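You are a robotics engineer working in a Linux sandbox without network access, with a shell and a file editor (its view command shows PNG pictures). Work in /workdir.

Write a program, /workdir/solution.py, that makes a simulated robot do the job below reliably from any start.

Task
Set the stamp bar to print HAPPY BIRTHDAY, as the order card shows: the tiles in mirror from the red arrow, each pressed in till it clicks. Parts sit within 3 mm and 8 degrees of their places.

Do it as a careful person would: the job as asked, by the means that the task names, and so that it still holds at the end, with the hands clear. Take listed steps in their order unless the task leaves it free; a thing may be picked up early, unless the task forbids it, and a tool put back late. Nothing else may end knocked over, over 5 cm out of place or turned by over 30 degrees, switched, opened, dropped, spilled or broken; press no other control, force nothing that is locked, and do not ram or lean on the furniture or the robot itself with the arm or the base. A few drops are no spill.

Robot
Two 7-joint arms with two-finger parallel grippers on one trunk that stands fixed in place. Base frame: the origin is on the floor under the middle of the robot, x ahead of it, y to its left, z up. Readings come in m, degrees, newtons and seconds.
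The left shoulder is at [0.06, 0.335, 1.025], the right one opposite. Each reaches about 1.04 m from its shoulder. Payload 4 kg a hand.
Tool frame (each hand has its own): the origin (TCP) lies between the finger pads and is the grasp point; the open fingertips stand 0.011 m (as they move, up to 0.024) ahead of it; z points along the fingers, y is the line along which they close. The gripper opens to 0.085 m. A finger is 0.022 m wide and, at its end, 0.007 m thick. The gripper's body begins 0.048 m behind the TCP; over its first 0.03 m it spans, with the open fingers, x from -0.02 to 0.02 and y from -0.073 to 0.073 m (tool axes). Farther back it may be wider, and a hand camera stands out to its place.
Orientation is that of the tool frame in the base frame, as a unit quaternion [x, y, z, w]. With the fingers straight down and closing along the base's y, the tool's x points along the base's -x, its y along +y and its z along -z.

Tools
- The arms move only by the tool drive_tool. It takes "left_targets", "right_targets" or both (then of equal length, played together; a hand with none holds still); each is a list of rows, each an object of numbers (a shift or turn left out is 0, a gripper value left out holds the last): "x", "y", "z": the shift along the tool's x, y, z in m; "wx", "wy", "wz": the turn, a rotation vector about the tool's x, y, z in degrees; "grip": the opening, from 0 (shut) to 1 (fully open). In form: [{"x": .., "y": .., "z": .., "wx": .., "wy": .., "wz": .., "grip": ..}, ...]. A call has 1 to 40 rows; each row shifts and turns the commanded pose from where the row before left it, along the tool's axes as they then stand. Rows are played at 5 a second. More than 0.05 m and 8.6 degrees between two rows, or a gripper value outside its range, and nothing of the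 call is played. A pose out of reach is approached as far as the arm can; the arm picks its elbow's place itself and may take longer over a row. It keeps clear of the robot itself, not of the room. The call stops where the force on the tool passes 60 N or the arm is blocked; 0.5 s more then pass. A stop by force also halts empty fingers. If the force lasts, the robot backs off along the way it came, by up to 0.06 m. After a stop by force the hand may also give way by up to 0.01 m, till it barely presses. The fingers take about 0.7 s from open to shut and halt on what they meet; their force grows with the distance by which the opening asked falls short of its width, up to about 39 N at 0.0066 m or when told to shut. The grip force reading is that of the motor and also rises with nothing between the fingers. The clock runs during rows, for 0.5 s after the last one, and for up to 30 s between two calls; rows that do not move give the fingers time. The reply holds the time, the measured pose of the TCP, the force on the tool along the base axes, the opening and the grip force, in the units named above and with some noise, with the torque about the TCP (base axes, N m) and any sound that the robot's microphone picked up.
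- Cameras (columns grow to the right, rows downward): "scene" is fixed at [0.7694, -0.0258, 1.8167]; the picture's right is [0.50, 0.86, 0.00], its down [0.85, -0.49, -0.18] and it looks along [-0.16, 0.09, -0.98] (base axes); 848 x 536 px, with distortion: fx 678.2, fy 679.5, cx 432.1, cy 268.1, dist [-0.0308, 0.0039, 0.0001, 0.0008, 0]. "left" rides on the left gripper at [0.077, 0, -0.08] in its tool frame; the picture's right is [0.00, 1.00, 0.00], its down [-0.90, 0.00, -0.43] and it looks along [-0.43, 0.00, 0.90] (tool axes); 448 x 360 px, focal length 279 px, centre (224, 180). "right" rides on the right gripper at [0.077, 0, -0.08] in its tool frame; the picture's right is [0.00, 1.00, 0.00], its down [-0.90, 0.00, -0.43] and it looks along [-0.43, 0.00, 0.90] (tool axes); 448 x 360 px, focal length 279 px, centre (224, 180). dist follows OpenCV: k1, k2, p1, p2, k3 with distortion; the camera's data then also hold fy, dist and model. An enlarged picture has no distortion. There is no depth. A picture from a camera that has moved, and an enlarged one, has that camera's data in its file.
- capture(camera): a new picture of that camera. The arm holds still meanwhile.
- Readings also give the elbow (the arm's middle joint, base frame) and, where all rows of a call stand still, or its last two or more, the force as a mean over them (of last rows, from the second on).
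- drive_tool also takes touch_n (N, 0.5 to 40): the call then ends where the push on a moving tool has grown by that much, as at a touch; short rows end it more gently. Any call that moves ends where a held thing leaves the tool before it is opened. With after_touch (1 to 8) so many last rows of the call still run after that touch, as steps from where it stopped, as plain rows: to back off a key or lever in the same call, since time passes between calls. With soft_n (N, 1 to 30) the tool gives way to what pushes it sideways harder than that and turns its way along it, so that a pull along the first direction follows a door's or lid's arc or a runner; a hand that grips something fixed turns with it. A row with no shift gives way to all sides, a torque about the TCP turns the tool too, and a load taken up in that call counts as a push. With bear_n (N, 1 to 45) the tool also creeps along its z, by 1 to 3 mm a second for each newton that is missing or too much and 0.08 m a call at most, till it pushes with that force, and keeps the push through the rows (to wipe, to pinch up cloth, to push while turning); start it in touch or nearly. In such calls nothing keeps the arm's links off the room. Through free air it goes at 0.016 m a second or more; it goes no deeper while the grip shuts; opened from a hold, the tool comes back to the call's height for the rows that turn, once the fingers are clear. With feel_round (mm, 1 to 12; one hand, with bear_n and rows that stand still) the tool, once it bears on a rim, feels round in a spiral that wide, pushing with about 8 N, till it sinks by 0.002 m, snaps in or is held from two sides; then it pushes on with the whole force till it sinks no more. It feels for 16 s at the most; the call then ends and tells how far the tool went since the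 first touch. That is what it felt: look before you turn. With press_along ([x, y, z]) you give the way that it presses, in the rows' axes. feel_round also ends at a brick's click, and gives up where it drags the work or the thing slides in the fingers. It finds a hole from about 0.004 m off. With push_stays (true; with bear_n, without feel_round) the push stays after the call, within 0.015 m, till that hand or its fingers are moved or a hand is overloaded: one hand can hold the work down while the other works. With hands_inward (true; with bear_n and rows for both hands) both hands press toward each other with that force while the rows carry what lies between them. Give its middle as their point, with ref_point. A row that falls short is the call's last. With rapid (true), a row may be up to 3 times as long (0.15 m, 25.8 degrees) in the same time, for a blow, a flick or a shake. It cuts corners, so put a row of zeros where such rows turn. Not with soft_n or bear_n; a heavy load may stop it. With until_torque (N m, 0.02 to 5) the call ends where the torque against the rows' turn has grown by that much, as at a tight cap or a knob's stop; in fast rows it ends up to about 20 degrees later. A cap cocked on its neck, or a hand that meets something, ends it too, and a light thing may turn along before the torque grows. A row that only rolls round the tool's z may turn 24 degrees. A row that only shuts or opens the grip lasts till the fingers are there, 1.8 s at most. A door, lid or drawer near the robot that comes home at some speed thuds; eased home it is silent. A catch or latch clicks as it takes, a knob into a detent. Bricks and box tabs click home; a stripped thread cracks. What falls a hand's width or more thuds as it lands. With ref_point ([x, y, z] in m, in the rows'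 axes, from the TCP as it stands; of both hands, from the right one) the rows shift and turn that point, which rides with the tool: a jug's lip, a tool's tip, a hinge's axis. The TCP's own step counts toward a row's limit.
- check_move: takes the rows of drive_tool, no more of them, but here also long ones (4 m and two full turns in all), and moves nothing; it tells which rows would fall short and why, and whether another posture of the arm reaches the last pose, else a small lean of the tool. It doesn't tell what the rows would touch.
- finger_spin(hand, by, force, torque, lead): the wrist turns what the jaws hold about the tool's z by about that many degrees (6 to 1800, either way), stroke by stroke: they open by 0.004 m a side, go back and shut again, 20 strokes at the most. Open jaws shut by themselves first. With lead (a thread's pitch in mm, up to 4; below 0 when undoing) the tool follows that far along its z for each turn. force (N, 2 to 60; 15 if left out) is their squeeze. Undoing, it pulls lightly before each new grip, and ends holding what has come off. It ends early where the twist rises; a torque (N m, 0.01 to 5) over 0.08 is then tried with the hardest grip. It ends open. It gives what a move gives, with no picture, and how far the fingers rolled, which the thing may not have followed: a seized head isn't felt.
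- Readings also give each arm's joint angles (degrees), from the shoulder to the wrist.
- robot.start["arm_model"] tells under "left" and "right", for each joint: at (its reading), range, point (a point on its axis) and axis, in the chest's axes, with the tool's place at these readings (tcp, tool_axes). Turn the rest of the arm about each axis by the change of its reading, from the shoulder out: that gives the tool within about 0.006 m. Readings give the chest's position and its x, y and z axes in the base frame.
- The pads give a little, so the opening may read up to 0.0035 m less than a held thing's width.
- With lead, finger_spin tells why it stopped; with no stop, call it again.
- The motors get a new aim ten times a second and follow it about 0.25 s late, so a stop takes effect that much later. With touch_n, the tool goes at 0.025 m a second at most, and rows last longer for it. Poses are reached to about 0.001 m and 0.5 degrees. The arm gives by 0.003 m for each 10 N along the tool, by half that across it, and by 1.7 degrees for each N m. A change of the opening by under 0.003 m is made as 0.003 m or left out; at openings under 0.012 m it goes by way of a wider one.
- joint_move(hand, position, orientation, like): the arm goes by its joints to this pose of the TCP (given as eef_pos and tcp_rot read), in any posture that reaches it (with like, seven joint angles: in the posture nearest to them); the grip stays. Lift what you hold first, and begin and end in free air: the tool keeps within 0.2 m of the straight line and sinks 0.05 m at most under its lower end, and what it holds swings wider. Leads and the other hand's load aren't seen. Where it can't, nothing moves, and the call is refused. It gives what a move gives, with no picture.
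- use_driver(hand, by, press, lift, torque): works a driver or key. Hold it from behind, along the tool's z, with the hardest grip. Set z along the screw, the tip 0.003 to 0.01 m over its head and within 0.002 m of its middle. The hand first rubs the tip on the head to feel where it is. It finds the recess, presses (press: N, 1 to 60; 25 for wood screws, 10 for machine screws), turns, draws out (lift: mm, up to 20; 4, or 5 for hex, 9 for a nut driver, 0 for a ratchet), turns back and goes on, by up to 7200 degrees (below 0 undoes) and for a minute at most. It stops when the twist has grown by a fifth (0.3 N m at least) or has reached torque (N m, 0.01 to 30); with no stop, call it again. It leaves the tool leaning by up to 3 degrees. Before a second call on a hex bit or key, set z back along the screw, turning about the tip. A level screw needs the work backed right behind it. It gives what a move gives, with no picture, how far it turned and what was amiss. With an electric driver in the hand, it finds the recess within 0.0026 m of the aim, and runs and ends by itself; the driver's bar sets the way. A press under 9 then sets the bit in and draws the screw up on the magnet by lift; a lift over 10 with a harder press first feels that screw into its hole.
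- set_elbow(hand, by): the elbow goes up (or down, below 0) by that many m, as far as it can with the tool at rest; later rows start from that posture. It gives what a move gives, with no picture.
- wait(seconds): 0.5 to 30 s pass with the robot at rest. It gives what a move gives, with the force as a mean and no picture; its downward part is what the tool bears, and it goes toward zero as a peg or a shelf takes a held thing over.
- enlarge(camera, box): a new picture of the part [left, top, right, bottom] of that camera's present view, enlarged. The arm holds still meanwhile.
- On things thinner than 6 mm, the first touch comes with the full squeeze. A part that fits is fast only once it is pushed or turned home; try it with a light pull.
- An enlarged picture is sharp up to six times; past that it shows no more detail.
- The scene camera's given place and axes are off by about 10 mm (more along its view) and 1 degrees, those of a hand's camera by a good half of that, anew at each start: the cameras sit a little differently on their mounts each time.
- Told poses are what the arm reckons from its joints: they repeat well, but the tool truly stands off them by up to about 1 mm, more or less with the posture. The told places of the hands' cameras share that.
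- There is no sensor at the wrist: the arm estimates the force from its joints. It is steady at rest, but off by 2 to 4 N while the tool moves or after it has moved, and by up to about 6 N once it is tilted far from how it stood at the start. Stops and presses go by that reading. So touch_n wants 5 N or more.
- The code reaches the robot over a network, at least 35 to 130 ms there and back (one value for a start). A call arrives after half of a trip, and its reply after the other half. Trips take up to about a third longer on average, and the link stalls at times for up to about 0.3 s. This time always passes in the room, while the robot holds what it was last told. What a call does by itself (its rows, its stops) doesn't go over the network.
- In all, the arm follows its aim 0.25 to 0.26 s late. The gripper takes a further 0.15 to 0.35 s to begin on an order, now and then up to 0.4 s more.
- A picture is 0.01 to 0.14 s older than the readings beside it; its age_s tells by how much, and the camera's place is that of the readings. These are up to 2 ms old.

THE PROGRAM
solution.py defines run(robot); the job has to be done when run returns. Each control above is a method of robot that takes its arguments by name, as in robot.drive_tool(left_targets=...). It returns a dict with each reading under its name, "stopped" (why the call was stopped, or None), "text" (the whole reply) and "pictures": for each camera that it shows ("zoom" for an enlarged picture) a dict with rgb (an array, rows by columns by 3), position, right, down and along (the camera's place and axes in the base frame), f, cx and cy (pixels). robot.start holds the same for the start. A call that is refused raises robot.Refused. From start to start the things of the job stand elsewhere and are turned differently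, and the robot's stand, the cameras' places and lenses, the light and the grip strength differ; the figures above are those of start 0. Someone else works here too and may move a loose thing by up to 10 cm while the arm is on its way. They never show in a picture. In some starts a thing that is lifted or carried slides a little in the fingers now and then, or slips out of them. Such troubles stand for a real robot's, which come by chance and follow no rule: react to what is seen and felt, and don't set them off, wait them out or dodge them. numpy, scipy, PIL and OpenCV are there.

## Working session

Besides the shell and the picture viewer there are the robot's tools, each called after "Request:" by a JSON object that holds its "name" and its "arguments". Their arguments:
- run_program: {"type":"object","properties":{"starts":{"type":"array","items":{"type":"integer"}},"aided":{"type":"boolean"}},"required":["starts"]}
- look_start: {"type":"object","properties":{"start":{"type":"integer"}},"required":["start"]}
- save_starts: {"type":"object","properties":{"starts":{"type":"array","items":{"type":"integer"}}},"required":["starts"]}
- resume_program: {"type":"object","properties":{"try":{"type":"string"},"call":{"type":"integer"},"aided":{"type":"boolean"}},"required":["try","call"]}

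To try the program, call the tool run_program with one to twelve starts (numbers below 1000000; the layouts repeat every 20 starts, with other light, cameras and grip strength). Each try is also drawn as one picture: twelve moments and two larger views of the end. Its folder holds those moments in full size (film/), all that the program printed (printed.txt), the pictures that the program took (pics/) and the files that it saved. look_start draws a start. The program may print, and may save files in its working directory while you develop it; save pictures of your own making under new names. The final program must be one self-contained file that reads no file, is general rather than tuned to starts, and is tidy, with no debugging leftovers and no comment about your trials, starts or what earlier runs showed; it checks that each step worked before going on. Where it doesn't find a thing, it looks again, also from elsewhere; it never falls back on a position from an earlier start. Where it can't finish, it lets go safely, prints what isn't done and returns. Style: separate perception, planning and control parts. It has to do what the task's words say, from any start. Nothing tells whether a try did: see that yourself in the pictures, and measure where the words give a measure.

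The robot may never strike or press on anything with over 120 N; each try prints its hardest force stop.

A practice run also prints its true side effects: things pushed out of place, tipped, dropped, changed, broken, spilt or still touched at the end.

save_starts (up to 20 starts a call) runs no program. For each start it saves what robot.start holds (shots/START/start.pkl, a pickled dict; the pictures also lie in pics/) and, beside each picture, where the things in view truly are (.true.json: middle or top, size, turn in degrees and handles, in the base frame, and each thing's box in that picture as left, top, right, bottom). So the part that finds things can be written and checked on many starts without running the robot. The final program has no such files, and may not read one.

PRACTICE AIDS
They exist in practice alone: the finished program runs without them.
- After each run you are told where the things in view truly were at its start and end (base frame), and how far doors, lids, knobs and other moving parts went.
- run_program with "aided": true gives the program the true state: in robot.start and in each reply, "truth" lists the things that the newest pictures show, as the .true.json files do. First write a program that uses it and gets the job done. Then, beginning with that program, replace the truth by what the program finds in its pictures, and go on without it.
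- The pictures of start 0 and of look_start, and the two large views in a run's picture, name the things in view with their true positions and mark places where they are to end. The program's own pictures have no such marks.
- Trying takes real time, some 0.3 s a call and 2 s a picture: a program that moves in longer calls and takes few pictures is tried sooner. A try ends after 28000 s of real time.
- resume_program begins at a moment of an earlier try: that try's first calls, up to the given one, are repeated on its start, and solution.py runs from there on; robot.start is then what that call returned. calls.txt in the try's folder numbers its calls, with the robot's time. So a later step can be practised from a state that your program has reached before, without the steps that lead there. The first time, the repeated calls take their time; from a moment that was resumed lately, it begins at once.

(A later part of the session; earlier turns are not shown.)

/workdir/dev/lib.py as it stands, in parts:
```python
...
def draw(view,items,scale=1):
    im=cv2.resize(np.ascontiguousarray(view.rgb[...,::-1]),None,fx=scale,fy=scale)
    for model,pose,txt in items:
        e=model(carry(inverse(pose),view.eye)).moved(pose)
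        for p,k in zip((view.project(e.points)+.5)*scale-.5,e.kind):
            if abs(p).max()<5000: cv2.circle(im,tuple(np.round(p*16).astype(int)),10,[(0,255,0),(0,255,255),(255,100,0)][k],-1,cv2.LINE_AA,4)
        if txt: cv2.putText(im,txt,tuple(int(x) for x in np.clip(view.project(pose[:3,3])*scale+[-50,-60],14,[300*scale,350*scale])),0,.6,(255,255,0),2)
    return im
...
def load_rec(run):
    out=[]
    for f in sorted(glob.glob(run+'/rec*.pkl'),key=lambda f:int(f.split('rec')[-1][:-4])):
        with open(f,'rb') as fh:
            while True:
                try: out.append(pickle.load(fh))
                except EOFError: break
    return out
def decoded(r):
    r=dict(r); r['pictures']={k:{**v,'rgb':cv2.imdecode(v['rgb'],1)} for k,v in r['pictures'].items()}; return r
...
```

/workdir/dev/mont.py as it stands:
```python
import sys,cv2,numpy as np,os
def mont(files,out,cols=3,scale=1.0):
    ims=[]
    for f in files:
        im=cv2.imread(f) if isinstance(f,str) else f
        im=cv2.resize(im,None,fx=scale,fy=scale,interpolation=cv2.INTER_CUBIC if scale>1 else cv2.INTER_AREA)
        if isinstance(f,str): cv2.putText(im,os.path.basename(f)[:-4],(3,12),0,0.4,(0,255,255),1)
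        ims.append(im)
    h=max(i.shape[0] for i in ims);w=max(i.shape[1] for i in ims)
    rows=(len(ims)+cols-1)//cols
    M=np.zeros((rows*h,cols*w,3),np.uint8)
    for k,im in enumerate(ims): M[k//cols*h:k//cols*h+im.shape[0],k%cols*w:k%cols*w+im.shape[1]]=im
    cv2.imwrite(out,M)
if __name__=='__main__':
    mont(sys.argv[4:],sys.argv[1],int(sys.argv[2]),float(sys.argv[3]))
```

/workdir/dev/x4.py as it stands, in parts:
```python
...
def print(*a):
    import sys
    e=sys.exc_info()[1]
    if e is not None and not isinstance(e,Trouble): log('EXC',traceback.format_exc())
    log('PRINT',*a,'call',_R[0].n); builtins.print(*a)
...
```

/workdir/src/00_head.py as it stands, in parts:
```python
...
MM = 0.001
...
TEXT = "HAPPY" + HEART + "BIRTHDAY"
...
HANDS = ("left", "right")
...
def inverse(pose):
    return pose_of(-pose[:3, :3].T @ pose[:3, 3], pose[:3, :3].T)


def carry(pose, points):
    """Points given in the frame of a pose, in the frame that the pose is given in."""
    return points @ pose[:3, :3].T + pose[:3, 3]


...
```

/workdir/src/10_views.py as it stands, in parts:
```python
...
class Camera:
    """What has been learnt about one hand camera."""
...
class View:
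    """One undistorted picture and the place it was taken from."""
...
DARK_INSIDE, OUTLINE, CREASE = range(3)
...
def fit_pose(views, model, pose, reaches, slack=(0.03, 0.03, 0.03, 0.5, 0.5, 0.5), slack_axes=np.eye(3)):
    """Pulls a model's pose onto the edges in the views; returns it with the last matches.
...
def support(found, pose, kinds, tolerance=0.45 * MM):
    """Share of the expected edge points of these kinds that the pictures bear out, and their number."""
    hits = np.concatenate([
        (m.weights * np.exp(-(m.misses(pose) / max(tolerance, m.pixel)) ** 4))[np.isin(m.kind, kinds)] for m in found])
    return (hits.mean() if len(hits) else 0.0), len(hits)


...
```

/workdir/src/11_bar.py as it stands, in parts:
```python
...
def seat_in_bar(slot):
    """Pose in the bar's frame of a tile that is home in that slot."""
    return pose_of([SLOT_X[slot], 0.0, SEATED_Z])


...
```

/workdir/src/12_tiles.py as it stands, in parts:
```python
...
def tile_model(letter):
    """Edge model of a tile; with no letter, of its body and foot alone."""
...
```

```bash
cd /workdir && cat src/11_bar.py | sed -n 1,140p; grep -n "def height_in_slot" -A32 src/12_tiles.py
```

```text
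# =============================================================================
# Perception: the bar, and the cameras' mounts
# =============================================================================

SLOT_EDGES = polygon_samples(rectangle(SLOT_MOUTH / 2), 2.0 * MM, 1.5 * MM)
LEVEL_SLACK = (5 * MM, 5 * MM, 0.2 * MM, 0.002, 0.002, 0.02)      # for a bar that may have slid over the table


def seat_in_bar(slot):
    """Pose in the bar's frame of a tile that is home in that slot."""
    return pose_of([SLOT_X[slot], 0.0, SEATED_Z])


def bar_model(filled=()):
    """Edge model of the bar: the mouths of its empty slots and the letters in the filled ones."""
    points, along, outward = SLOT_EDGES
    empty = [k for k in range(len(TEXT)) if k not in filled]
    mouths = (points[None] + SLOT_X[empty, None, None] * X).reshape(-1, 3)
    along, outward = np.tile(along, (len(empty), 1)), np.tile(outward, (len(empty), 1))

    def model(eye):
        edges = Edges.seen_from(eye, mouths, along, outward, DARK_INSIDE)
        letters = []
        for k in filled:
            seat = seat_in_bar(k)
            local_eye = eye - seat[:3, 3]
            edges = edges.only(~hidden_by(grown(TILE_BODY, 1.5 * MM), edges.points - seat[:3, 3], local_eye))
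            letter = glyph_edges(TEXT[k], local_eye)
            letters.append(letter.only(slice(None, None, 3)).moved(seat))
        return Edges.joined([edges] + letters)

    return model


def comb_template(yaw, step):
    """Zero-mean pattern of the bright bar with its dark slots, turned by yaw."""
    half = np.abs(about(Z, yaw)[:2, :2]) @ (BAR_BOX[1, :2] + 2 * MM)
    x, y = np.meshgrid(*(np.arange(-n, n + 1) * step for n in np.ceil(half / step)))
    local = np.stack([x, y], axis=-1) @ about(Z, yaw)[:2, :2]
    slot = np.clip(np.round((SLOT_X[0] - local[..., 0]) / SLOT_PITCH), 0, len(TEXT) - 1).astype(int)
    off_x, off_y = np.abs(local[..., 0] - SLOT_X[slot]), np.abs(local[..., 1])
    on_bar = (np.abs(local) < BAR_BOX[1, :2] - 3 * MM).all(axis=-1)
    dark = (off_x < SLOT_MOUTH[0] / 2) & (off_y < SLOT_MOUTH[1] / 2)
    bright = on_bar & ~dark
    rib = bright & (off_y < SLOT_MOUTH[1] / 2)
    pattern = bright / bright.sum() + rib / rib.sum() - 2.0 * dark / dark.sum()
    return pattern.astype(np.float32)


def arrow_redness(view, bar):
    """How red the bar is where its arrow should be; 0 if that is out of the picture."""
    spots = carry(bar, ARROW_SPOTS)
    pixels = view.project(spots)
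    if not (view.shows(pixels) & view.unblocked(spots)).all():
        return 0.0
    red, _ = view.tints(view.sample(pixels))
    return float(np.median(red))


def search_bar(view, top_z, yaws, area):
    """The pose, with its middle in the area, at which the empty bar's pattern best fits a wide view."""
    step, pad = 2.0 * MM, 0.18
    low = area[0] - pad
    shape = np.ceil((area[1] - area[0] + 2 * pad) / step).astype(int)
    plane = pose_of([0.0, 0.0, top_z])
    grey = np.log(view.colour.min(axis=2) + 20.0)
    detail = np.clip(grey - cv2.GaussianBlur(grey, (0, 0), 6.0), -0.5, 0.5) * clear_of_fingers()
    flat = view.flatten(detail.astype(np.float32), plane, low, step, shape)
    best, rim = (None, -np.inf), round(pad / step)
    for yaw in yaws:
        response = cv2.filter2D(flat, -1, comb_template(yaw, step), borderType=cv2.BORDER_CONSTANT)
        _, strength, _, cell = cv2.minMaxLoc(response[rim:-rim, rim:-rim])
        if strength > best[1]:
            best = (pose_of([*(area[0] + np.array(cell) * step), top_z], about(Z, yaw)), strength)
    return best[0]


def fit_bar(views, bar, filled=(), reaches=(4, 3, 2, 1.2, 0.8), slack=(0.03, 0.03, 0.01, 0.003, 0.01, 0.2)):
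    """Refines the bar's pose: (pose, matches, share of its edges that were found)."""
    pose, found = fit_pose(views, bar_model(filled), bar, reaches, slack=slack)
    share, count = support(found, pose, [DARK_INSIDE], 0.6 * MM)
    return pose, found, share if count >= 30 else 0.0


def fit_empty_bar(view, rough):
    """Like fit_bar, from a pose that may be whole slots off; None unless an end of the row settles that."""
    rough, _, _ = fit_bar([view], rough)
    fits = [fit_bar([view], rough @ pose_of(k * SLOT_PITCH * X), reaches=(2, 1.2, 0.8)) for k in range(-2, 3)]
    merits = np.array([(share - 0.5) * len(found[0].points) for _, found, share in fits])
    second, first = np.argsort(merits)[-2:]
    return fits[first] if fits[first][2] > 0.85 and merits[first] > merits[second] + 5.0 else None


def seek_bar(view, top_z, yaws, area):
    """The empty bar's fit in a wide view, or None. Till it is calibrated, a camera may misjudge its height."""
    errors = 0.05 * (view.eye[2] - top_z) * np.array([0, -1, 1, -2, 2, -3, 3])
    for error in errors[np.abs(errors) < 0.036]:
        if fit := fit_empty_bar(view, search_bar(view, top_z + error, yaws, area)):
            return fit
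    return None


def find_bar(views, top_z):
    """The empty bar's pose from wide views, or None."""
    best = (None, 0.0)
    for view in views:
        if fit := seek_bar(view, top_z, np.arange(0.0, 180.0, 3.0), WORK_AREA):
            pose, found, share = fit
            for turned in (pose, pose @ pose_of(axes=about(Z, 180.0))):
                if arrow_redness(view, turned) > 0.15 and share * len(found[0].points) > best[1]:
                    best = (turned, share * len(found[0].points))
    return best[0]


def bar_confirmed(view, bar, filled, found):
    """Whether the view shows the arrow or set letters in their places, and not just slots, which are all alike."""
    on_letters = found[0].points[:, 2] > MM
    misses = np.abs(found[0].misses(bar))[on_letters]
    if len(misses) >= 10:
        return np.mean(found[0].weights[on_letters] * (misses < max(0.7 * MM, found[0].pixel))) > 0.6
    return not filled and arrow_redness(view, bar) > 0.15


def bar_from_tiles(wide, close, tiles, filled, top_z):
    """The pose of a partly set bar, from tiles in a close view that may be some of its own; or None."""
    best = (None, 0.7)
    for tile, slot, turn in itertools.product(tiles, filled, (0.0, 180.0)):
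        if tile.letter == TEXT[slot] and tile.tilt < 15.0 and (turn == 0.0 or tile.letter in HALF_TURN_ALIKE):
            axes = about(Z, turn + np.degrees(np.arctan2(tile.pose[1, 0], tile.pose[0, 0])))
            seat = pose_of(close.at_height(close.project(tile.pose[:3, 3]), top_z + SEATED_Z), axes)
            pose, _, _ = fit_bar([close], seat @ inverse(seat_in_bar(slot)), filled, slack=LEVEL_SLACK)
            pose, _, share = fit_bar([wide, close], pose, filled, slack=LEVEL_SLACK)
            best = max(best, (pose, share), key=lambda entry: entry[1])
    return best[0]


def sight_bar(view, bar):
    """The empty bar's matches in one wide view, from a pose that is right to a few centimetres; or None."""
    yaws = np.degrees(np.arctan2(bar[1, 0], bar[0, 0])) + np.arange(-4.0, 5.0, 2.0)
    fit = seek_bar(view, bar[2, 3], yaws, bar[:2, 3] + [[-0.04], [0.04]])
504:def height_in_slot(view, seat, letter):
505-    """How far a tile stands over its seat; None if the view does not show that letter there."""
506-    pose, found = fit_pose([view], tile_model(letter), seat, (2.5, 1.6, 1.0, 0.7),
507-                           slack=(0.03 * MM, 0.03 * MM, 0.01, 0.003, 0.003, 0.02))
508-    share, count = support(found, pose, [DARK_INSIDE], 0.6 * MM)
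509-    return carry(inverse(seat), pose[:3, 3])[2] if share > 0.6 and count > 20 else None
510-
511-
512-def centred(tool):
513-    """A tool's pose in a tile's frame, once the shut pads have squared the tile and drawn it to their middle."""
514-    closing = np.round(tool[:3, 1])
515-    return pose_of(tool[:3, 3] * (1.0 - np.abs(closing)), rotation(np.cross(tool[:3, 1], closing)) @ tool[:3, :3])
516-
517-
518-def grasp_seen(view, tool, expected, letter):
519-    """The tool's pose in the frame of the tile that it holds, or None if the view shows no such tile.
520-
521-    One view tells little of distance, so the tile is taken to sit as expected unless it has clearly slid.
522-    """
523-    def fitted(shift_x, shift_z, turn, play, twist):
524-        pivot = pose_of(0.8 * FINGERTIP * Z)
525-        slide = pivot @ pose_of([shift_x * MM, 0.0, shift_z * MM], about(Y, turn)) @ inverse(pivot)
526-        slack = np.abs(expected[:3, :3]) @ [[play, 0.002], [0.2 * MM, twist], [play, 0.002]]
527-        pose, found = fit_pose([view], tile_model(letter), tool @ slide @ inverse(expected), (3.0, 2.0, 1.2, 0.8, 0.8),
528-                               slack=slack.T.ravel())
529-        share, count = support(found, pose, [OUTLINE, CREASE, DARK_INSIDE])
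530-        return inverse(pose) @ tool, share * (count > 40 and pink_share([view], pose) > 0.7)
531-
532-    view.blockers = []
533-    seen, share = fitted(0, 0, 0, 0.25 * MM, 0.008)
534-    if share < 0.68 or gap_between(inverse(seen), inverse(expected))[0] > 1.2 * MM:
535-        slides = [(0, 0, 0), (0, 4, 0), (0, -4, 0), (3, 2, 0), (-3, -2, 0), (0, 8, 0),
536-                  *itertools.product((0,), (0, 4), (12, -12, 25, -25, 40, -40))]
```

```bash
cd /workdir && for s in 36 37; do echo == $s; grep -n -E 'PROOF|MOVED BAR' runs/021_start$s/log.txt | cut -c1-200 | tail -7; n=$(grep -n PROOF runs/021_start$s/log.txt | head -1 | cut -d: -f1); sed -n "$((n-26)),$((n+14))p" runs/021_start$s/log.txt | cut -c1-170; done
```

```text
== 36
49:[397]  MOVED BAR True [0.4847 0.0451 0.7794] -85 call 208
55:[413]  MOVED BAR True [0.485  0.0452 0.7792] -85 call 216
61:[431]  MOVED BAR True [0.485  0.0451 0.7792] -85 call 224
67:[447]  MOVED BAR True [0.485  0.0451 0.7793] -85 call 232
234:[857]  MOVED BAR True [0.4653 0.0474 0.7798] -86 call 525
262:[918] PROOF 574 {0: -0.2, 2: -0.1, 3: -0.1, 4: -0.1, 5: -0.3, 6: -0.1, 7: -0.2, 8: -0.1, 9: -0.1, 10: -0.1, 11: -0.2, 12: -0.2, 13: -0.2}
283:[958] PROOF 608 {0: -0.4, 1: -0.4, 2: -0.0, 3: -0.2, 4: -0.4, 5: -0.4, 6: -0.1, 7: -0.1, 8: -0.1, 9: -0.3, 10: -0.3, 11: -0.1, 12: -0.2, 13: -0.3}
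[857]  plan Y:1.11[ 0.561 -0.082  0.77 ]y69t1 side 1 cost 23.4 PARK [ 0.548 -0.036] [ 0.   0.  14.5] p0 w20 tilt 1/0 cpu 1.6
[864]  examined Y:1.17[ 0.56  -0.082  0.772]y69t1 call 531
[864]  plan Y:1.17[ 0.56  -0.082  0.772]y69t1 side 1 cost 23.2 PARK [ 0.548 -0.036] [ 0.   0.  14.5] p0 w20 tilt 1/0 cpu 1.4
[871]  picked [ 0.2 -0.  14.2] p0 w20 0.0203
[872]   in hand 538 [ 0.2 -0.2 14.2] p0 w0
[875]   # 540 6.0 ['stopped in row 1 (left hand) touch']
[878]  put down Y:1.17[ 0.548 -0.035  0.771]y60t0
[878] ADVANCE 13 Y call 542
[878]  plan Y:1.17[ 0.548 -0.035  0.771]y60t0 side 1 cost 17.9 slot [ 5.4  0.  20.6] p30 w27 tilt 30/30 cpu 1.9
[887]  examined Y:1.13[ 0.548 -0.037  0.772]y60t1 call 548
[887]  plan Y:1.13[ 0.548 -0.037  0.772]y60t1 side 1 cost 17.2 slot [ 5.4  0.  20.6] p30 w27 tilt 29/30 cpu 1.9
[894]  picked [ 5.6 -0.  20.6] p30 w27 0.0269
[902]   in hand 555 [ 5.5 -0.1 20.6] p30 w0
[902]   bar 556 [-0.9  0.  -0. ]
[903]   in hand 558 [ 5.5 -0.2 20.6] p30 w0
[903]   bar 559 [-0.1 -0.2 -0. ]
[907]   wriggle 560 [0.  0.5 2.1] clicks 6
[909]   # 561 40.0 ['heard: snap', 'stopped in row 3 (left hand) touch']
[909]   press 561 [-0.8  0.3 -1.8] clicks 7
[912]   bar 564 [-0.7  0.2  0. ]
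[916]   bar 567 [ 1.2 -0.5  0.3]
[916]   bar 568 [ 0.1 -0.1  0. ]
[916]   bar 569 [-0.1  0.1  0.1]
[918]   bar 572 [-1.   0.7 -0.1]
[918]   bar 573 [0.  0.1 0. ]
[918]   bar 574 [ 0.1 -0.1  0. ]
[918] PROOF 574 {0: -0.2, 2: -0.1, 3: -0.1, 4: -0.1, 5: -0.3, 6: -0.1, 7: -0.2, 8: -0.1, 9: -0.1, 10: -0.1, 11: -0.2, 12: -0.2, 13: -0.2}
[918] ADVANCE 1 A call 574
[918]  plan A:1.14[0.34  0.274 0.772]y54t1 side -1 cost 2.9 slot [ 0.   0.  18.5] p0 w27 tilt 1/0 cpu 0.1
[930]  examined A:1.15[0.34  0.273 0.77 ]y55t1 call 582
[930]  plan A:1.15[0.34  0.273 0.77 ]y55t1 side -1 cost 2.5 slot [ 0.   0.  18.5] p0 w27 tilt 1/0 cpu 0.1
[936]  picked [ 1.  -0.  18.7] p-0 w27 0.0269
[941]   in hand 589 [ 0.8 -0.  18.5] p-0 w0
[941]   bar 590 [ 2.9 -1.1 -0.1]
[943]   in hand 592 [ 0.8 -0.  18.5] p-0 w0
[943]   bar 593 [ 0.2 -0.1 -0.1]
[947]   wriggle 594 [-0.1  0.8  3.2] clicks 6
[949]   # 595 40.0 ['heard: snap, pop']
[949]   press 595 [-0.8 -1.  -1. ] clicks 7
[951]   # 596  ['heard: snap']
[952]   bar 598 [-0.  -0.3 -0. ]
== 37
48:[351]  MOVED BAR True [ 0.5107 -0.0243  0.7802] -90 call 195
54:[368]  MOVED BAR True [ 0.5103 -0.0245  0.7796] -89 call 205
60:[385]  MOVED BAR True [ 0.5106 -0.0243  0.78  ] -90 call 215
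66:[398]  MOVED BAR True [ 0.5106 -0.0242  0.7802] -90 call 223
244:[840]  MOVED BAR True [ 0.5125 -0.0567  0.7793] -89 call 537
265:[882] PROOF 572 {0: -0.1, 2: -0.1, 3: -0.1, 4: -0.3, 5: -0.3, 6: -0.1, 7: -0.2, 8: -0.1, 9: -0.4, 10: -0.2, 11: -0.1, 12: -0.3, 13: -0.3}
292:[933] PROOF 619 {0: 0.9, 1: -0.2, 2: -0.2, 3: -0.1, 4: -0.1, 5: -0.2, 6: -0.0, 7: -0.1, 8: -0.1, 9: -0.1, 10: -0.1, 11: -0.1, 12: -0.2, 13: -0.2}
[824]  MOVE BAR [ 0.5107 -0.0228  0.7793] -89 (1.0, array([0.0108, 0.    , 0.0115]), array([-0.   , -0.033,  0.   ])) cpu 4
[830]   bar 530 [ 0.6  0.5 -0.1]
[836]   press 533 None clicks 5
[837]   # 534 6.0 ['stopped in row 1 (left hand) touch']
[840]   bar 537 [0.3 0.1 0. ]
[840]  MOVED BAR True [ 0.5125 -0.0567  0.7793] -89 call 537
[840] ADVANCE 13 Y call 537
[840]  plan Y:1.17[ 0.564 -0.164  0.771]y-174t3 side -1 cost 9.0 slot [-2.   0.  15.4] p20 w27 tilt 23/20 cpu 2.3
[854]  examined Y:1.17[ 0.564 -0.163  0.77 ]y-174t1 call 545
[854]  plan Y:1.17[ 0.564 -0.163  0.77 ]y-174t1 side -1 cost 8.2 slot [-2.   0.  15.4] p20 w27 tilt 21/20 cpu 1.1
[860]  picked [-1.9 -0.  16.1] p20 w27 0.0268
[864]   in hand 552 [-2.  0. 16.] p20 w0
[864]   bar 553 [-0.2 -0.2  0. ]
[865]   in hand 555 [-2.  -0.  15.9] p20 w0
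[865]   bar 556 [-0.3 -0.1 -0. ]
[869]   wriggle 557 [-0.   0.   2.1] clicks 7
[872]   press 558 [-0.1  0.   1.1] clicks 7
[873]   # 559 40.0 ['heard: snap', 'stopped in row 2 (right hand) touch']
[873]   press 559 [ 0.4 -0.5 -0.8] clicks 8
[876]   bar 562 [ 0.2 -0.1  0. ]
[880]   bar 565 [ 0.8 -0.6  0.3]
[880]   bar 566 [0.  0.2 0. ]
[880]   bar 567 [-0.2 -0.2  0. ]
[882]   bar 570 [-0.5  0.3  0. ]
[882]   bar 571 [-0.  -0.2  0. ]
[882]   bar 572 [-0. -0.  0.]
[882] PROOF 572 {0: -0.1, 2: -0.1, 3: -0.1, 4: -0.3, 5: -0.3, 6: -0.1, 7: -0.2, 8: -0.1, 9: -0.4, 10: -0.2, 11: -0.1, 12: -0.3, 13: -0.3}
[882] ADVANCE 1 A call 572
[882]  plan A:1.16[0.457 0.053 0.773]y-134t11 side 1 cost 6.1 slot [ 0.   0.  18.5] p0 w27 tilt 11/0 cpu 0.1
[895]  examined A:1.15[0.458 0.054 0.773]y-132t11 call 580
[895]  plan A:1.15[0.458 0.054 0.773]y-132t11 side 1 cost 5.8 slot [ 0.   0.  18.5] p0 w27 tilt 11/0 cpu 0.2
[900]  picked [-0.7 -0.  18.1] p0 w27 0.0268
[903]   in hand 587 [-0.8 -0.  18. ] p0 w0
[903]   bar 588 [ 1.   0.6 -0. ]
[904]   in hand 590 [-0.8 -0.1 18. ] p0 w0
[904]   bar 591 [ 0.1  0.1 -0. ]
[909]   wriggle 592 [-0.6  0.4  4.1] clicks 5
[911]   press 593 [-0.3  0.2  3.9] clicks 5
[913]   # 594 40.0 ['heard: pop', 'stopped in row 2 (left hand) touch']
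[913]   press 594 [0.3 0.2 2.7] clicks 5
[915] ADVANCE 1 A call 596
```

```bash
cd /workdir && sed -n 283,345p runs/021_start36/log.txt | cut -c1-150; echo; sed -n 279,310p runs/021_start37/log.txt | cut -c1-150
```

```text
[958] PROOF 608 {0: -0.4, 1: -0.4, 2: -0.0, 3: -0.2, 4: -0.4, 5: -0.4, 6: -0.1, 7: -0.1, 8: -0.1, 9: -0.3, 10: -0.3, 11: -0.1, 12: -0.2, 13: -0.3}
[958]  PRESS HOME
[962]   # 611 6.0 ['stopped in row 1 (right hand) touch']
[965]   press 612 None clicks 8
[966]   # 613 40.0 ['stopped in row 1 (right hand) touch']
[966]   press 613 None clicks 8
[969] PRINT pressing slot 1 (H) again: the tile does not click call 616
[969]  PRESS HOME
[974]   press 620 None clicks 8
[976]   # 621 40.0 ['stopped in row 1 (right hand) touch']
[976]   press 621 None clicks 8
[978]  PRESS HOME
[981]   # 627 6.0 ['stopped in row 1 (right hand) touch']
[983]   # 628 40.0 ['stopped in row 3 (right hand) touch']
[983]   press 628 None clicks 8
[986]  PRESS HOME
[989]   # 634 6.0 ['stopped in row 1 (right hand) touch']
[991]   press 635 None clicks 8
[993]   # 636 40.0 ['stopped in row 1 (right hand) touch']
[993]   press 636 None clicks 8
[996]  PRESS HOME
[999]   # 642 6.0 ['stopped in row 1 (right hand) touch']
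[1001]   press 643 None clicks 8
[1003]   # 644 40.0 ['stopped in row 1 (right hand) touch']
[1003]   press 644 None clicks 8
[1006]  PRESS HOME
[1011]   press 651 None clicks 8
[1013]   # 652 40.0 ['stopped in row 1 (right hand) touch']
[1013]   press 652 None clicks 8
[1015]  PRESS HOME
[1018]   # 658 6.0 ['stopped in row 1 (right hand) touch']
[1021]   press 659 None clicks 8
[1023]   # 660 40.0 ['stopped in row 1 (right hand) touch']
[1023]   press 660 None clicks 8
[1026]  PRESS HOME
[1029]   # 666 6.0 ['stopped in row 1 (right hand) touch']
[1031]   press 667 None clicks 8
[1033]   # 668 40.0 ['stopped in row 1 (right hand) touch']
[1033]   press 668 None clicks 8
[1036]  PRESS HOME
[1041]   press 675 None clicks 8
[1043]   # 676 40.0 ['stopped in row 1 (right hand) touch']
[1043]   press 676 None clicks 8
[1045]  PRESS HOME
[1051]   press 683 None clicks 8
[1053]   # 684 40.0 ['stopped in row 1 (right hand) touch']
[1053]   press 684 None clicks 8
[1055]  PRESS HOME
[1063]   # 690 6.0 ['stopped in row 1 (right hand) touch']
[1066]   press 691 None clicks 8
[1068]   # 692 40.0 ['stopped in row 2 (right hand) touch']
[1068]   press 692 None clicks 8
[1070] PRINT pressing slot 11 (H) again: the tile does not click call 695
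[1070]  PRESS HOME
[1074]   # 698 6.0 ['stopped in row 1 (right hand) touch']
[1076]   press 699 None clicks 8
[1078]   # 700 40.0 ['stopped in row 2 (right hand) touch']
[1078]   press 700 None clicks 8
[1081] PRINT pressing slot 12 (D) again: the tile does not click call 703
[1081]  PRESS HOME
[1084]   # 706 6.0 ['stopped in row 1 (right hand) touch']
[1086]   press 707 None clicks 8
[1088]   # 708 40.0 ['stopped in row 2 (right hand) touch']

[915] ADVANCE 1 A call 596
[915]  plan A:1.15[ 0.514 -0.176  0.786]y-89t0 side 1 cost 1.8 slot [ 0.   0.  18.5] p0 w27 tilt 0/0 cpu 0.1
[919]  examined A:1.14[ 0.514 -0.175  0.784]y-90t1 call 602
[919]  PRESS HOME
[922]   # 605 6.0 ['stopped in row 1 (left hand) touch']
[925]   # 606 40.0 ['heard: snap']
[925]   press 606 None clicks 6
[931]   bar 612 [-0.2  0.4 -0. ]
[931]   bar 613 [-0.1 -0.1 -0. ]
[931]   bar 614 [ 0. -0. -0.]
[933]   bar 617 [-0.7 -0.6  0.2]
[933]   bar 618 [ 0.1 -0.   0.1]
[933]   bar 619 [-0.2 -0.   0.1]
[933] PROOF 619 {0: 0.9, 1: -0.2, 2: -0.2, 3: -0.1, 4: -0.1, 5: -0.2, 6: -0.0, 7: -0.1, 8: -0.1, 9: -0.1, 10: -0.1, 11: -0.1, 12: -0.2, 13: -0.2}
[933]  PRESS HOME
[938]   # 622 6.0 ['stopped in row 1 (left hand) touch']
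[940]   # 623 40.0 ['heard: snap']
[940]   press 623 None clicks 7
[943]  PRESS HOME
[946]   # 629 6.0 ['stopped in row 1 (left hand) touch']
[948]   press 630 None clicks 7
[950]   # 631 40.0 ['stopped in row 2 (left hand) touch']
[950]   press 631 None clicks 7
[953] PRINT pressing slot 2 (A) again: the tile does not click call 634
[953]  PRESS HOME
[958]   press 638 None clicks 7
[960]   # 639 40.0 ['stopped in row 2 (left hand) touch']
[960]   press 639 None clicks 7
[962] PRINT pressing slot 3 (P) again: the tile does not click call 642
[962]  PRESS HOME
[968]   press 646 None clicks 7
[970]   # 647 40.0 ['stopped in row 2 (left hand) touch']
```

```bash
cd /workdir && cat > dev/t.py <<'EOF'
exec(open('/workdir/dev/lib.py').read())
ims=[]
for run,ns,bar in (('021_start36',[616,624,695,703],None),('021_start37',[626,634,642,650],None)):
    d=pickle.load(open(f'runs/{run}/state{ns[0] if run[-1]=="6" else ns[1]}.pkl','rb'))
    cams={h:Camera(*c) for h,c in zip(HANDS,d['cams'])}
    rec=load_rec('runs/'+run)
    for n in ns:
        while rec[n][0]!='enlarge': n+=1
        name,kw,r=rec[n]; v=View(decoded(r)['pictures']['zoom'],cams[kw['camera']])
        tcp=np.array(r[kw['camera']+'_eef_pos']); slot=int(np.argmin([np.linalg.norm((d['bar']@seat_in_bar(k))[:2,3]-tcp[:2]) for k in range(14)]))
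        seat=d['bar']@seat_in_bar(slot)
        pose,found=fit_pose([v],tile_model(TEXT[slot]),seat,(2.5,1.6,1.,.7),slack=(0.03*MM,0.03*MM,0.01,0.003,0.003,0.02))
        print(run,n,slot,kw['camera'],support(found,pose,[DARK_INSIDE],.6*MM),(carry(inverse(seat),pose[:3,3])*1000).round(1))
        ims.append(draw(v,[(tile_model(TEXT[slot]),seat,str(n))]))
    del rec
cv2.imwrite('dev/m.png',np.vstack([np.hstack(ims[:4]),np.hstack(ims[4:])]))
EOF
python dev/t.py
```

```text
Traceback (most recent call last):
  File "/workdir/dev/t.py", line 10, in <module>
    tcp=np.array(r[kw['camera']+'_eef_pos']); slot=int(np.argmin([np.linalg.norm((d['bar']@seat_in_bar(k))[:2,3]-tcp[:2]) for k in range(14)]))
                 ~^^^^^^^^^^^^^^^^^^^^^^^^^
KeyError: 'right_eef_pos'
```

View /workdir/dev/m.png

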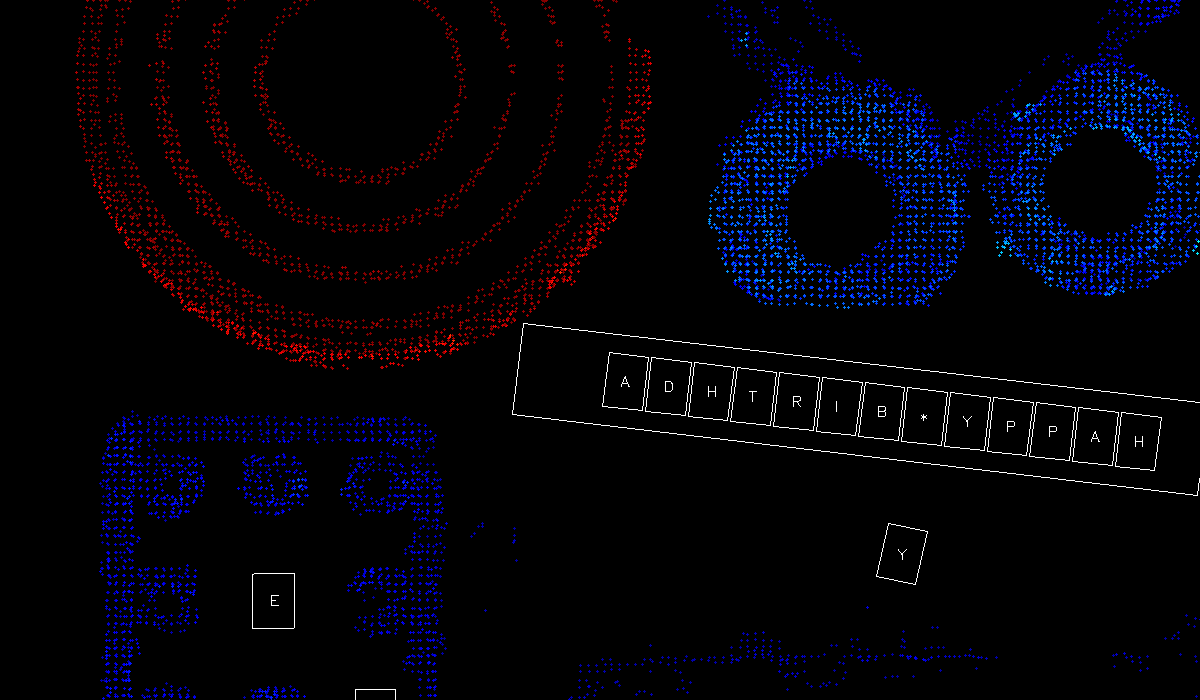

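```bash
cd /workdir && sed -i "s/tcp=np.array(r\[kw\['camera'\]+'_eef_pos'\])/tcp=np.array(rec[n-1][2][kw['camera']+'_eef_pos'])/" dev/t.py && python dev/t.py
```

```text
021_start36 616 0 right (np.float64(0.3913131724335844), 84) [ 0.  -0.  -0.6]
021_start36 624 1 right (np.float64(0.6843491825348144), 72) [ 0.  -0.  -0.5]
021_start36 695 10 right (np.float64(0.3302216841486366), 84) [-0.  -0.   0.9]
021_start36 703 11 right (np.float64(0.3665450155613782), 104) [-0.  0.  1.]
021_start37 626 0 left (np.float64(0.2985056693250818), 84) [ 0.   0.  -1.1]
021_start37 634 1 left (np.float64(0.3111573767424005), 72) [-0.   0.  -1.8]
021_start37 642 2 left (np.float64(0.5027688601912006), 84) [ 0.   0.  -2.2]
021_start37 650 3 left (np.float64(0.47732920043740373), 84) [-0.   0.  -1.6]
```

View /workdir/dev/m.png

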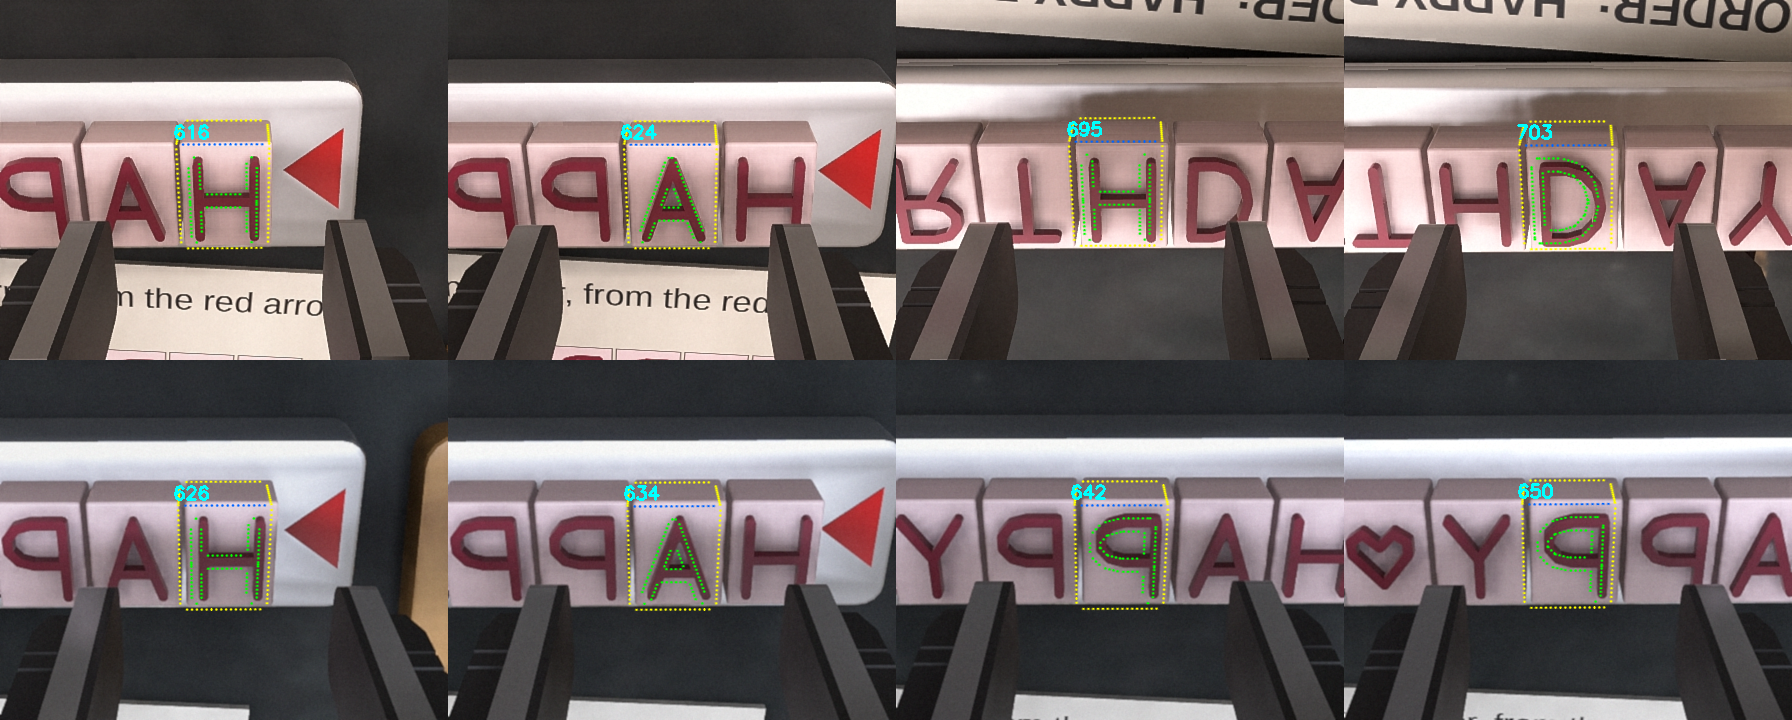

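```bash
cd /workdir && n=$(grep -n "ADVANCE 11 D" runs/021_start36/log.txt | sed -n 4p | cut -d: -f1); sed -n "$((n-12)),$((n+45))p" runs/021_start36/log.txt | cut -c1-150; echo; grep -E "examined|picked|pop|put down" runs/021_start37/log.txt | tail -32 | cut -c1-100
```

```text
[1259]   press 840 None clicks 8
[1261]   # 841 40.0 ['stopped in row 2 (right hand) touch']
[1261]   press 841 None clicks 8
[1264] PRINT slot 12 (D): the tile does not click call 844
[1264] ADVANCE 11 D call 844
[1264]  plan D:1.15[0.46  0.145 0.781]y-86t3 side -1 cost 2.3 slot [ 0.   0.  16.5] p0 w27 tilt 3/0 cpu 1.0
[1272]  examined D:1.14[0.46  0.145 0.782]y-86t3 call 850
[1272]  PRESS HOME
[1278]   press 854 None clicks 8
[1280]   # 855 40.0 ['stopped in row 2 (right hand) touch']
[1280]   press 855 None clicks 8
[1282] PRINT slot 12 (D): the tile does not click call 858
[1282] ADVANCE 11 D call 858
[1282]  plan D:1.14[0.46  0.145 0.782]y-86t3 side -1 cost 2.2 slot [ 0.   0.  16.5] p0 w27 tilt 3/0 cpu 1.0
[1290]  examined D:1.14[0.46  0.145 0.781]y-86t3 call 864
[1290]  plan D:1.14[0.46  0.145 0.781]y-86t3 side -1 cost 2.3 slot [-2.5  0.  16.5] p0 w27 tilt 3/0 cpu 1.0
[1297]   # 868  ['heard: pop, pop']
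[1297]  picked [-2.3  0.  17. ] p-0 w27 0.0272
[1299]   in hand 871 [-2.5  0.1 16.9] p-0 w0
[1299]   bar 872 NOT SEEN
[1299]  FIND BAR AGAIN
[1312]   in hand 879 [-2.7  0.2 16.8] p-0 w0
[1312]   bar 880 NOT SEEN
[1312]  FIND BAR AGAIN
[1325]   in hand 887 [-2.7  0.2 16.8] p-0 w0
[1325]   bar 888 NOT SEEN
[1325]  FIND BAR AGAIN
[1338]   in hand 895 [-2.7  0.2 16.8] p-0 w0
[1338]   bar 896 NOT SEEN
[1338]  FIND BAR AGAIN
[1350]   in hand 903 [-2.7  0.2 16.9] p-0 w0
[1350]   bar 904 NOT SEEN
[1350]  FIND BAR AGAIN
[1362]   in hand 911 [-2.7  0.2 16.9] p-0 w0
[1362]   bar 912 NOT SEEN
[1362]  FIND BAR AGAIN
[1374]   in hand 919 [-2.7  0.2 17. ] p-1 w0
[1374]   bar 920 NOT SEEN
[1374]  FIND BAR AGAIN
[1386]   in hand 927 [-2.8  0.2 17. ] p-1 w0
[1386]   bar 928 NOT SEEN
[1386]  FIND BAR AGAIN
[1391] PRINT slot 12 (D): there is no place for the tile in hand call 932
[1402]   in hand 935 [-2.8  0.2 17. ] p-1 w0
[1406]   # 937 6.0 ['stopped in row 1 (right hand) touch']
[1408]  put down D:1.14[ 0.548 -0.035  0.77 ]y0t0
[1408] ADVANCE 11 D call 939
[1408]  plan D:1.14[ 0.548 -0.035  0.77 ]y0t0 side -1 cost 0.6 slot [ 0.   0.  14.5] p0 w27 tilt 0/0 cpu 0.1
[1412]  examined D:1.14[ 0.547 -0.036  0.77 ]y0t1 call 945
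[1412]  plan D:1.14[ 0.547 -0.036  0.77 ]y0t1 side -1 cost 0.9 slot [ 0.   0.  14.5] p0 w27 tilt 1/0 cpu 0.3
[1417]  picked [-0.3 -0.  15.2] p-0 w27 0.0269
[1421]   in hand 952 [-0.   0.  15.4] p-0 w0
[1421]   bar 953 NOT SEEN
[1421]  FIND BAR AGAIN
[1434]   in hand 960 [ 0.   0.  15.4] p-1 w0
[1434]   bar 961 NOT SEEN
[1434]  FIND BAR AGAIN
[1446]   in hand 968 [-0.1  0.  15.4] p-1 w0

[1242]  examined *:1.07[ 0.515 -0.09   0.783]y-89t5 call 876
[1258]  examined *:1.10[ 0.515 -0.091  0.783]y-89t4 call 890
[1273]  examined *:1.11[ 0.515 -0.091  0.782]y-89t3 call 904
[1288]  examined *:1.12[ 0.515 -0.092  0.783]y-89t2 call 918
[1303]  examined *:1.12[ 0.515 -0.092  0.783]y-89t2 call 932
[1318]  examined *:1.12[ 0.515 -0.092  0.783]y-89t1 call 946
[1333]  examined *:1.11[ 0.516 -0.092  0.783]y-89t1 call 960
[1349]  examined B:1.10[ 0.515 -0.071  0.783]y-89t1 call 974
[1366]  examined B:1.07[ 0.516 -0.071  0.783]y-89t1 call 988
[1383]  examined B:1.10[ 0.516 -0.071  0.783]y-89t1 call 1002
[1398]  examined B:1.08[ 0.516 -0.071  0.783]y-89t1 call 1016
[1414]  examined B:1.09[ 0.516 -0.071  0.783]y-89t1 call 1030
[1432]  examined B:1.08[ 0.516 -0.071  0.783]y-89t1 call 1044
[1448]  examined B:1.10[ 0.516 -0.071  0.783]y-89t1 call 1058
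[1469]  examined I:1.13[ 0.516 -0.05   0.782]y91t1 call 1072
[1488]  examined I:1.12[ 0.516 -0.05   0.783]y91t2 call 1086
[1510]  examined I:1.12[ 0.516 -0.05   0.783]y91t2 call 1100
[1528]  examined I:1.11[ 0.516 -0.05   0.783]y-89t2 call 1114
[1551]  examined I:1.11[ 0.516 -0.05   0.783]y-89t2 call 1128
[1568]  examined I:1.12[ 0.516 -0.05   0.782]y-89t2 call 1142
[1586]  examined I:1.12[ 0.517 -0.05   0.783]y91t3 call 1156
[1608]  examined R:1.08[ 0.516 -0.029  0.783]y-89t1 call 1170
[1627]  examined R:1.08[ 0.516 -0.029  0.783]y-89t1 call 1184
[1643]  examined R:1.07[ 0.516 -0.029  0.782]y-89t1 call 1198
[1659]  examined R:1.09[ 0.516 -0.029  0.783]y-90t2 call 1212
[1681]  examined R:1.05[ 0.516 -0.029  0.782]y-89t1 call 1226
[1698]  examined R:1.08[ 0.517 -0.029  0.783]y-89t1 call 1240
[1704]  picked [-2.4 -0.  16.3] p0 w27 0.0268
[1706]   # 1246  ['heard: pop, pop']
[1893]  put down R:1.08[ 0.44  -0.012  0.773]y150t0
[1902]  examined R:1.06[ 0.44  -0.012  0.773]y150t1 call 1325
[1907]  picked [ 0.5 -0.  14.3] p0 w27 0.0268
```

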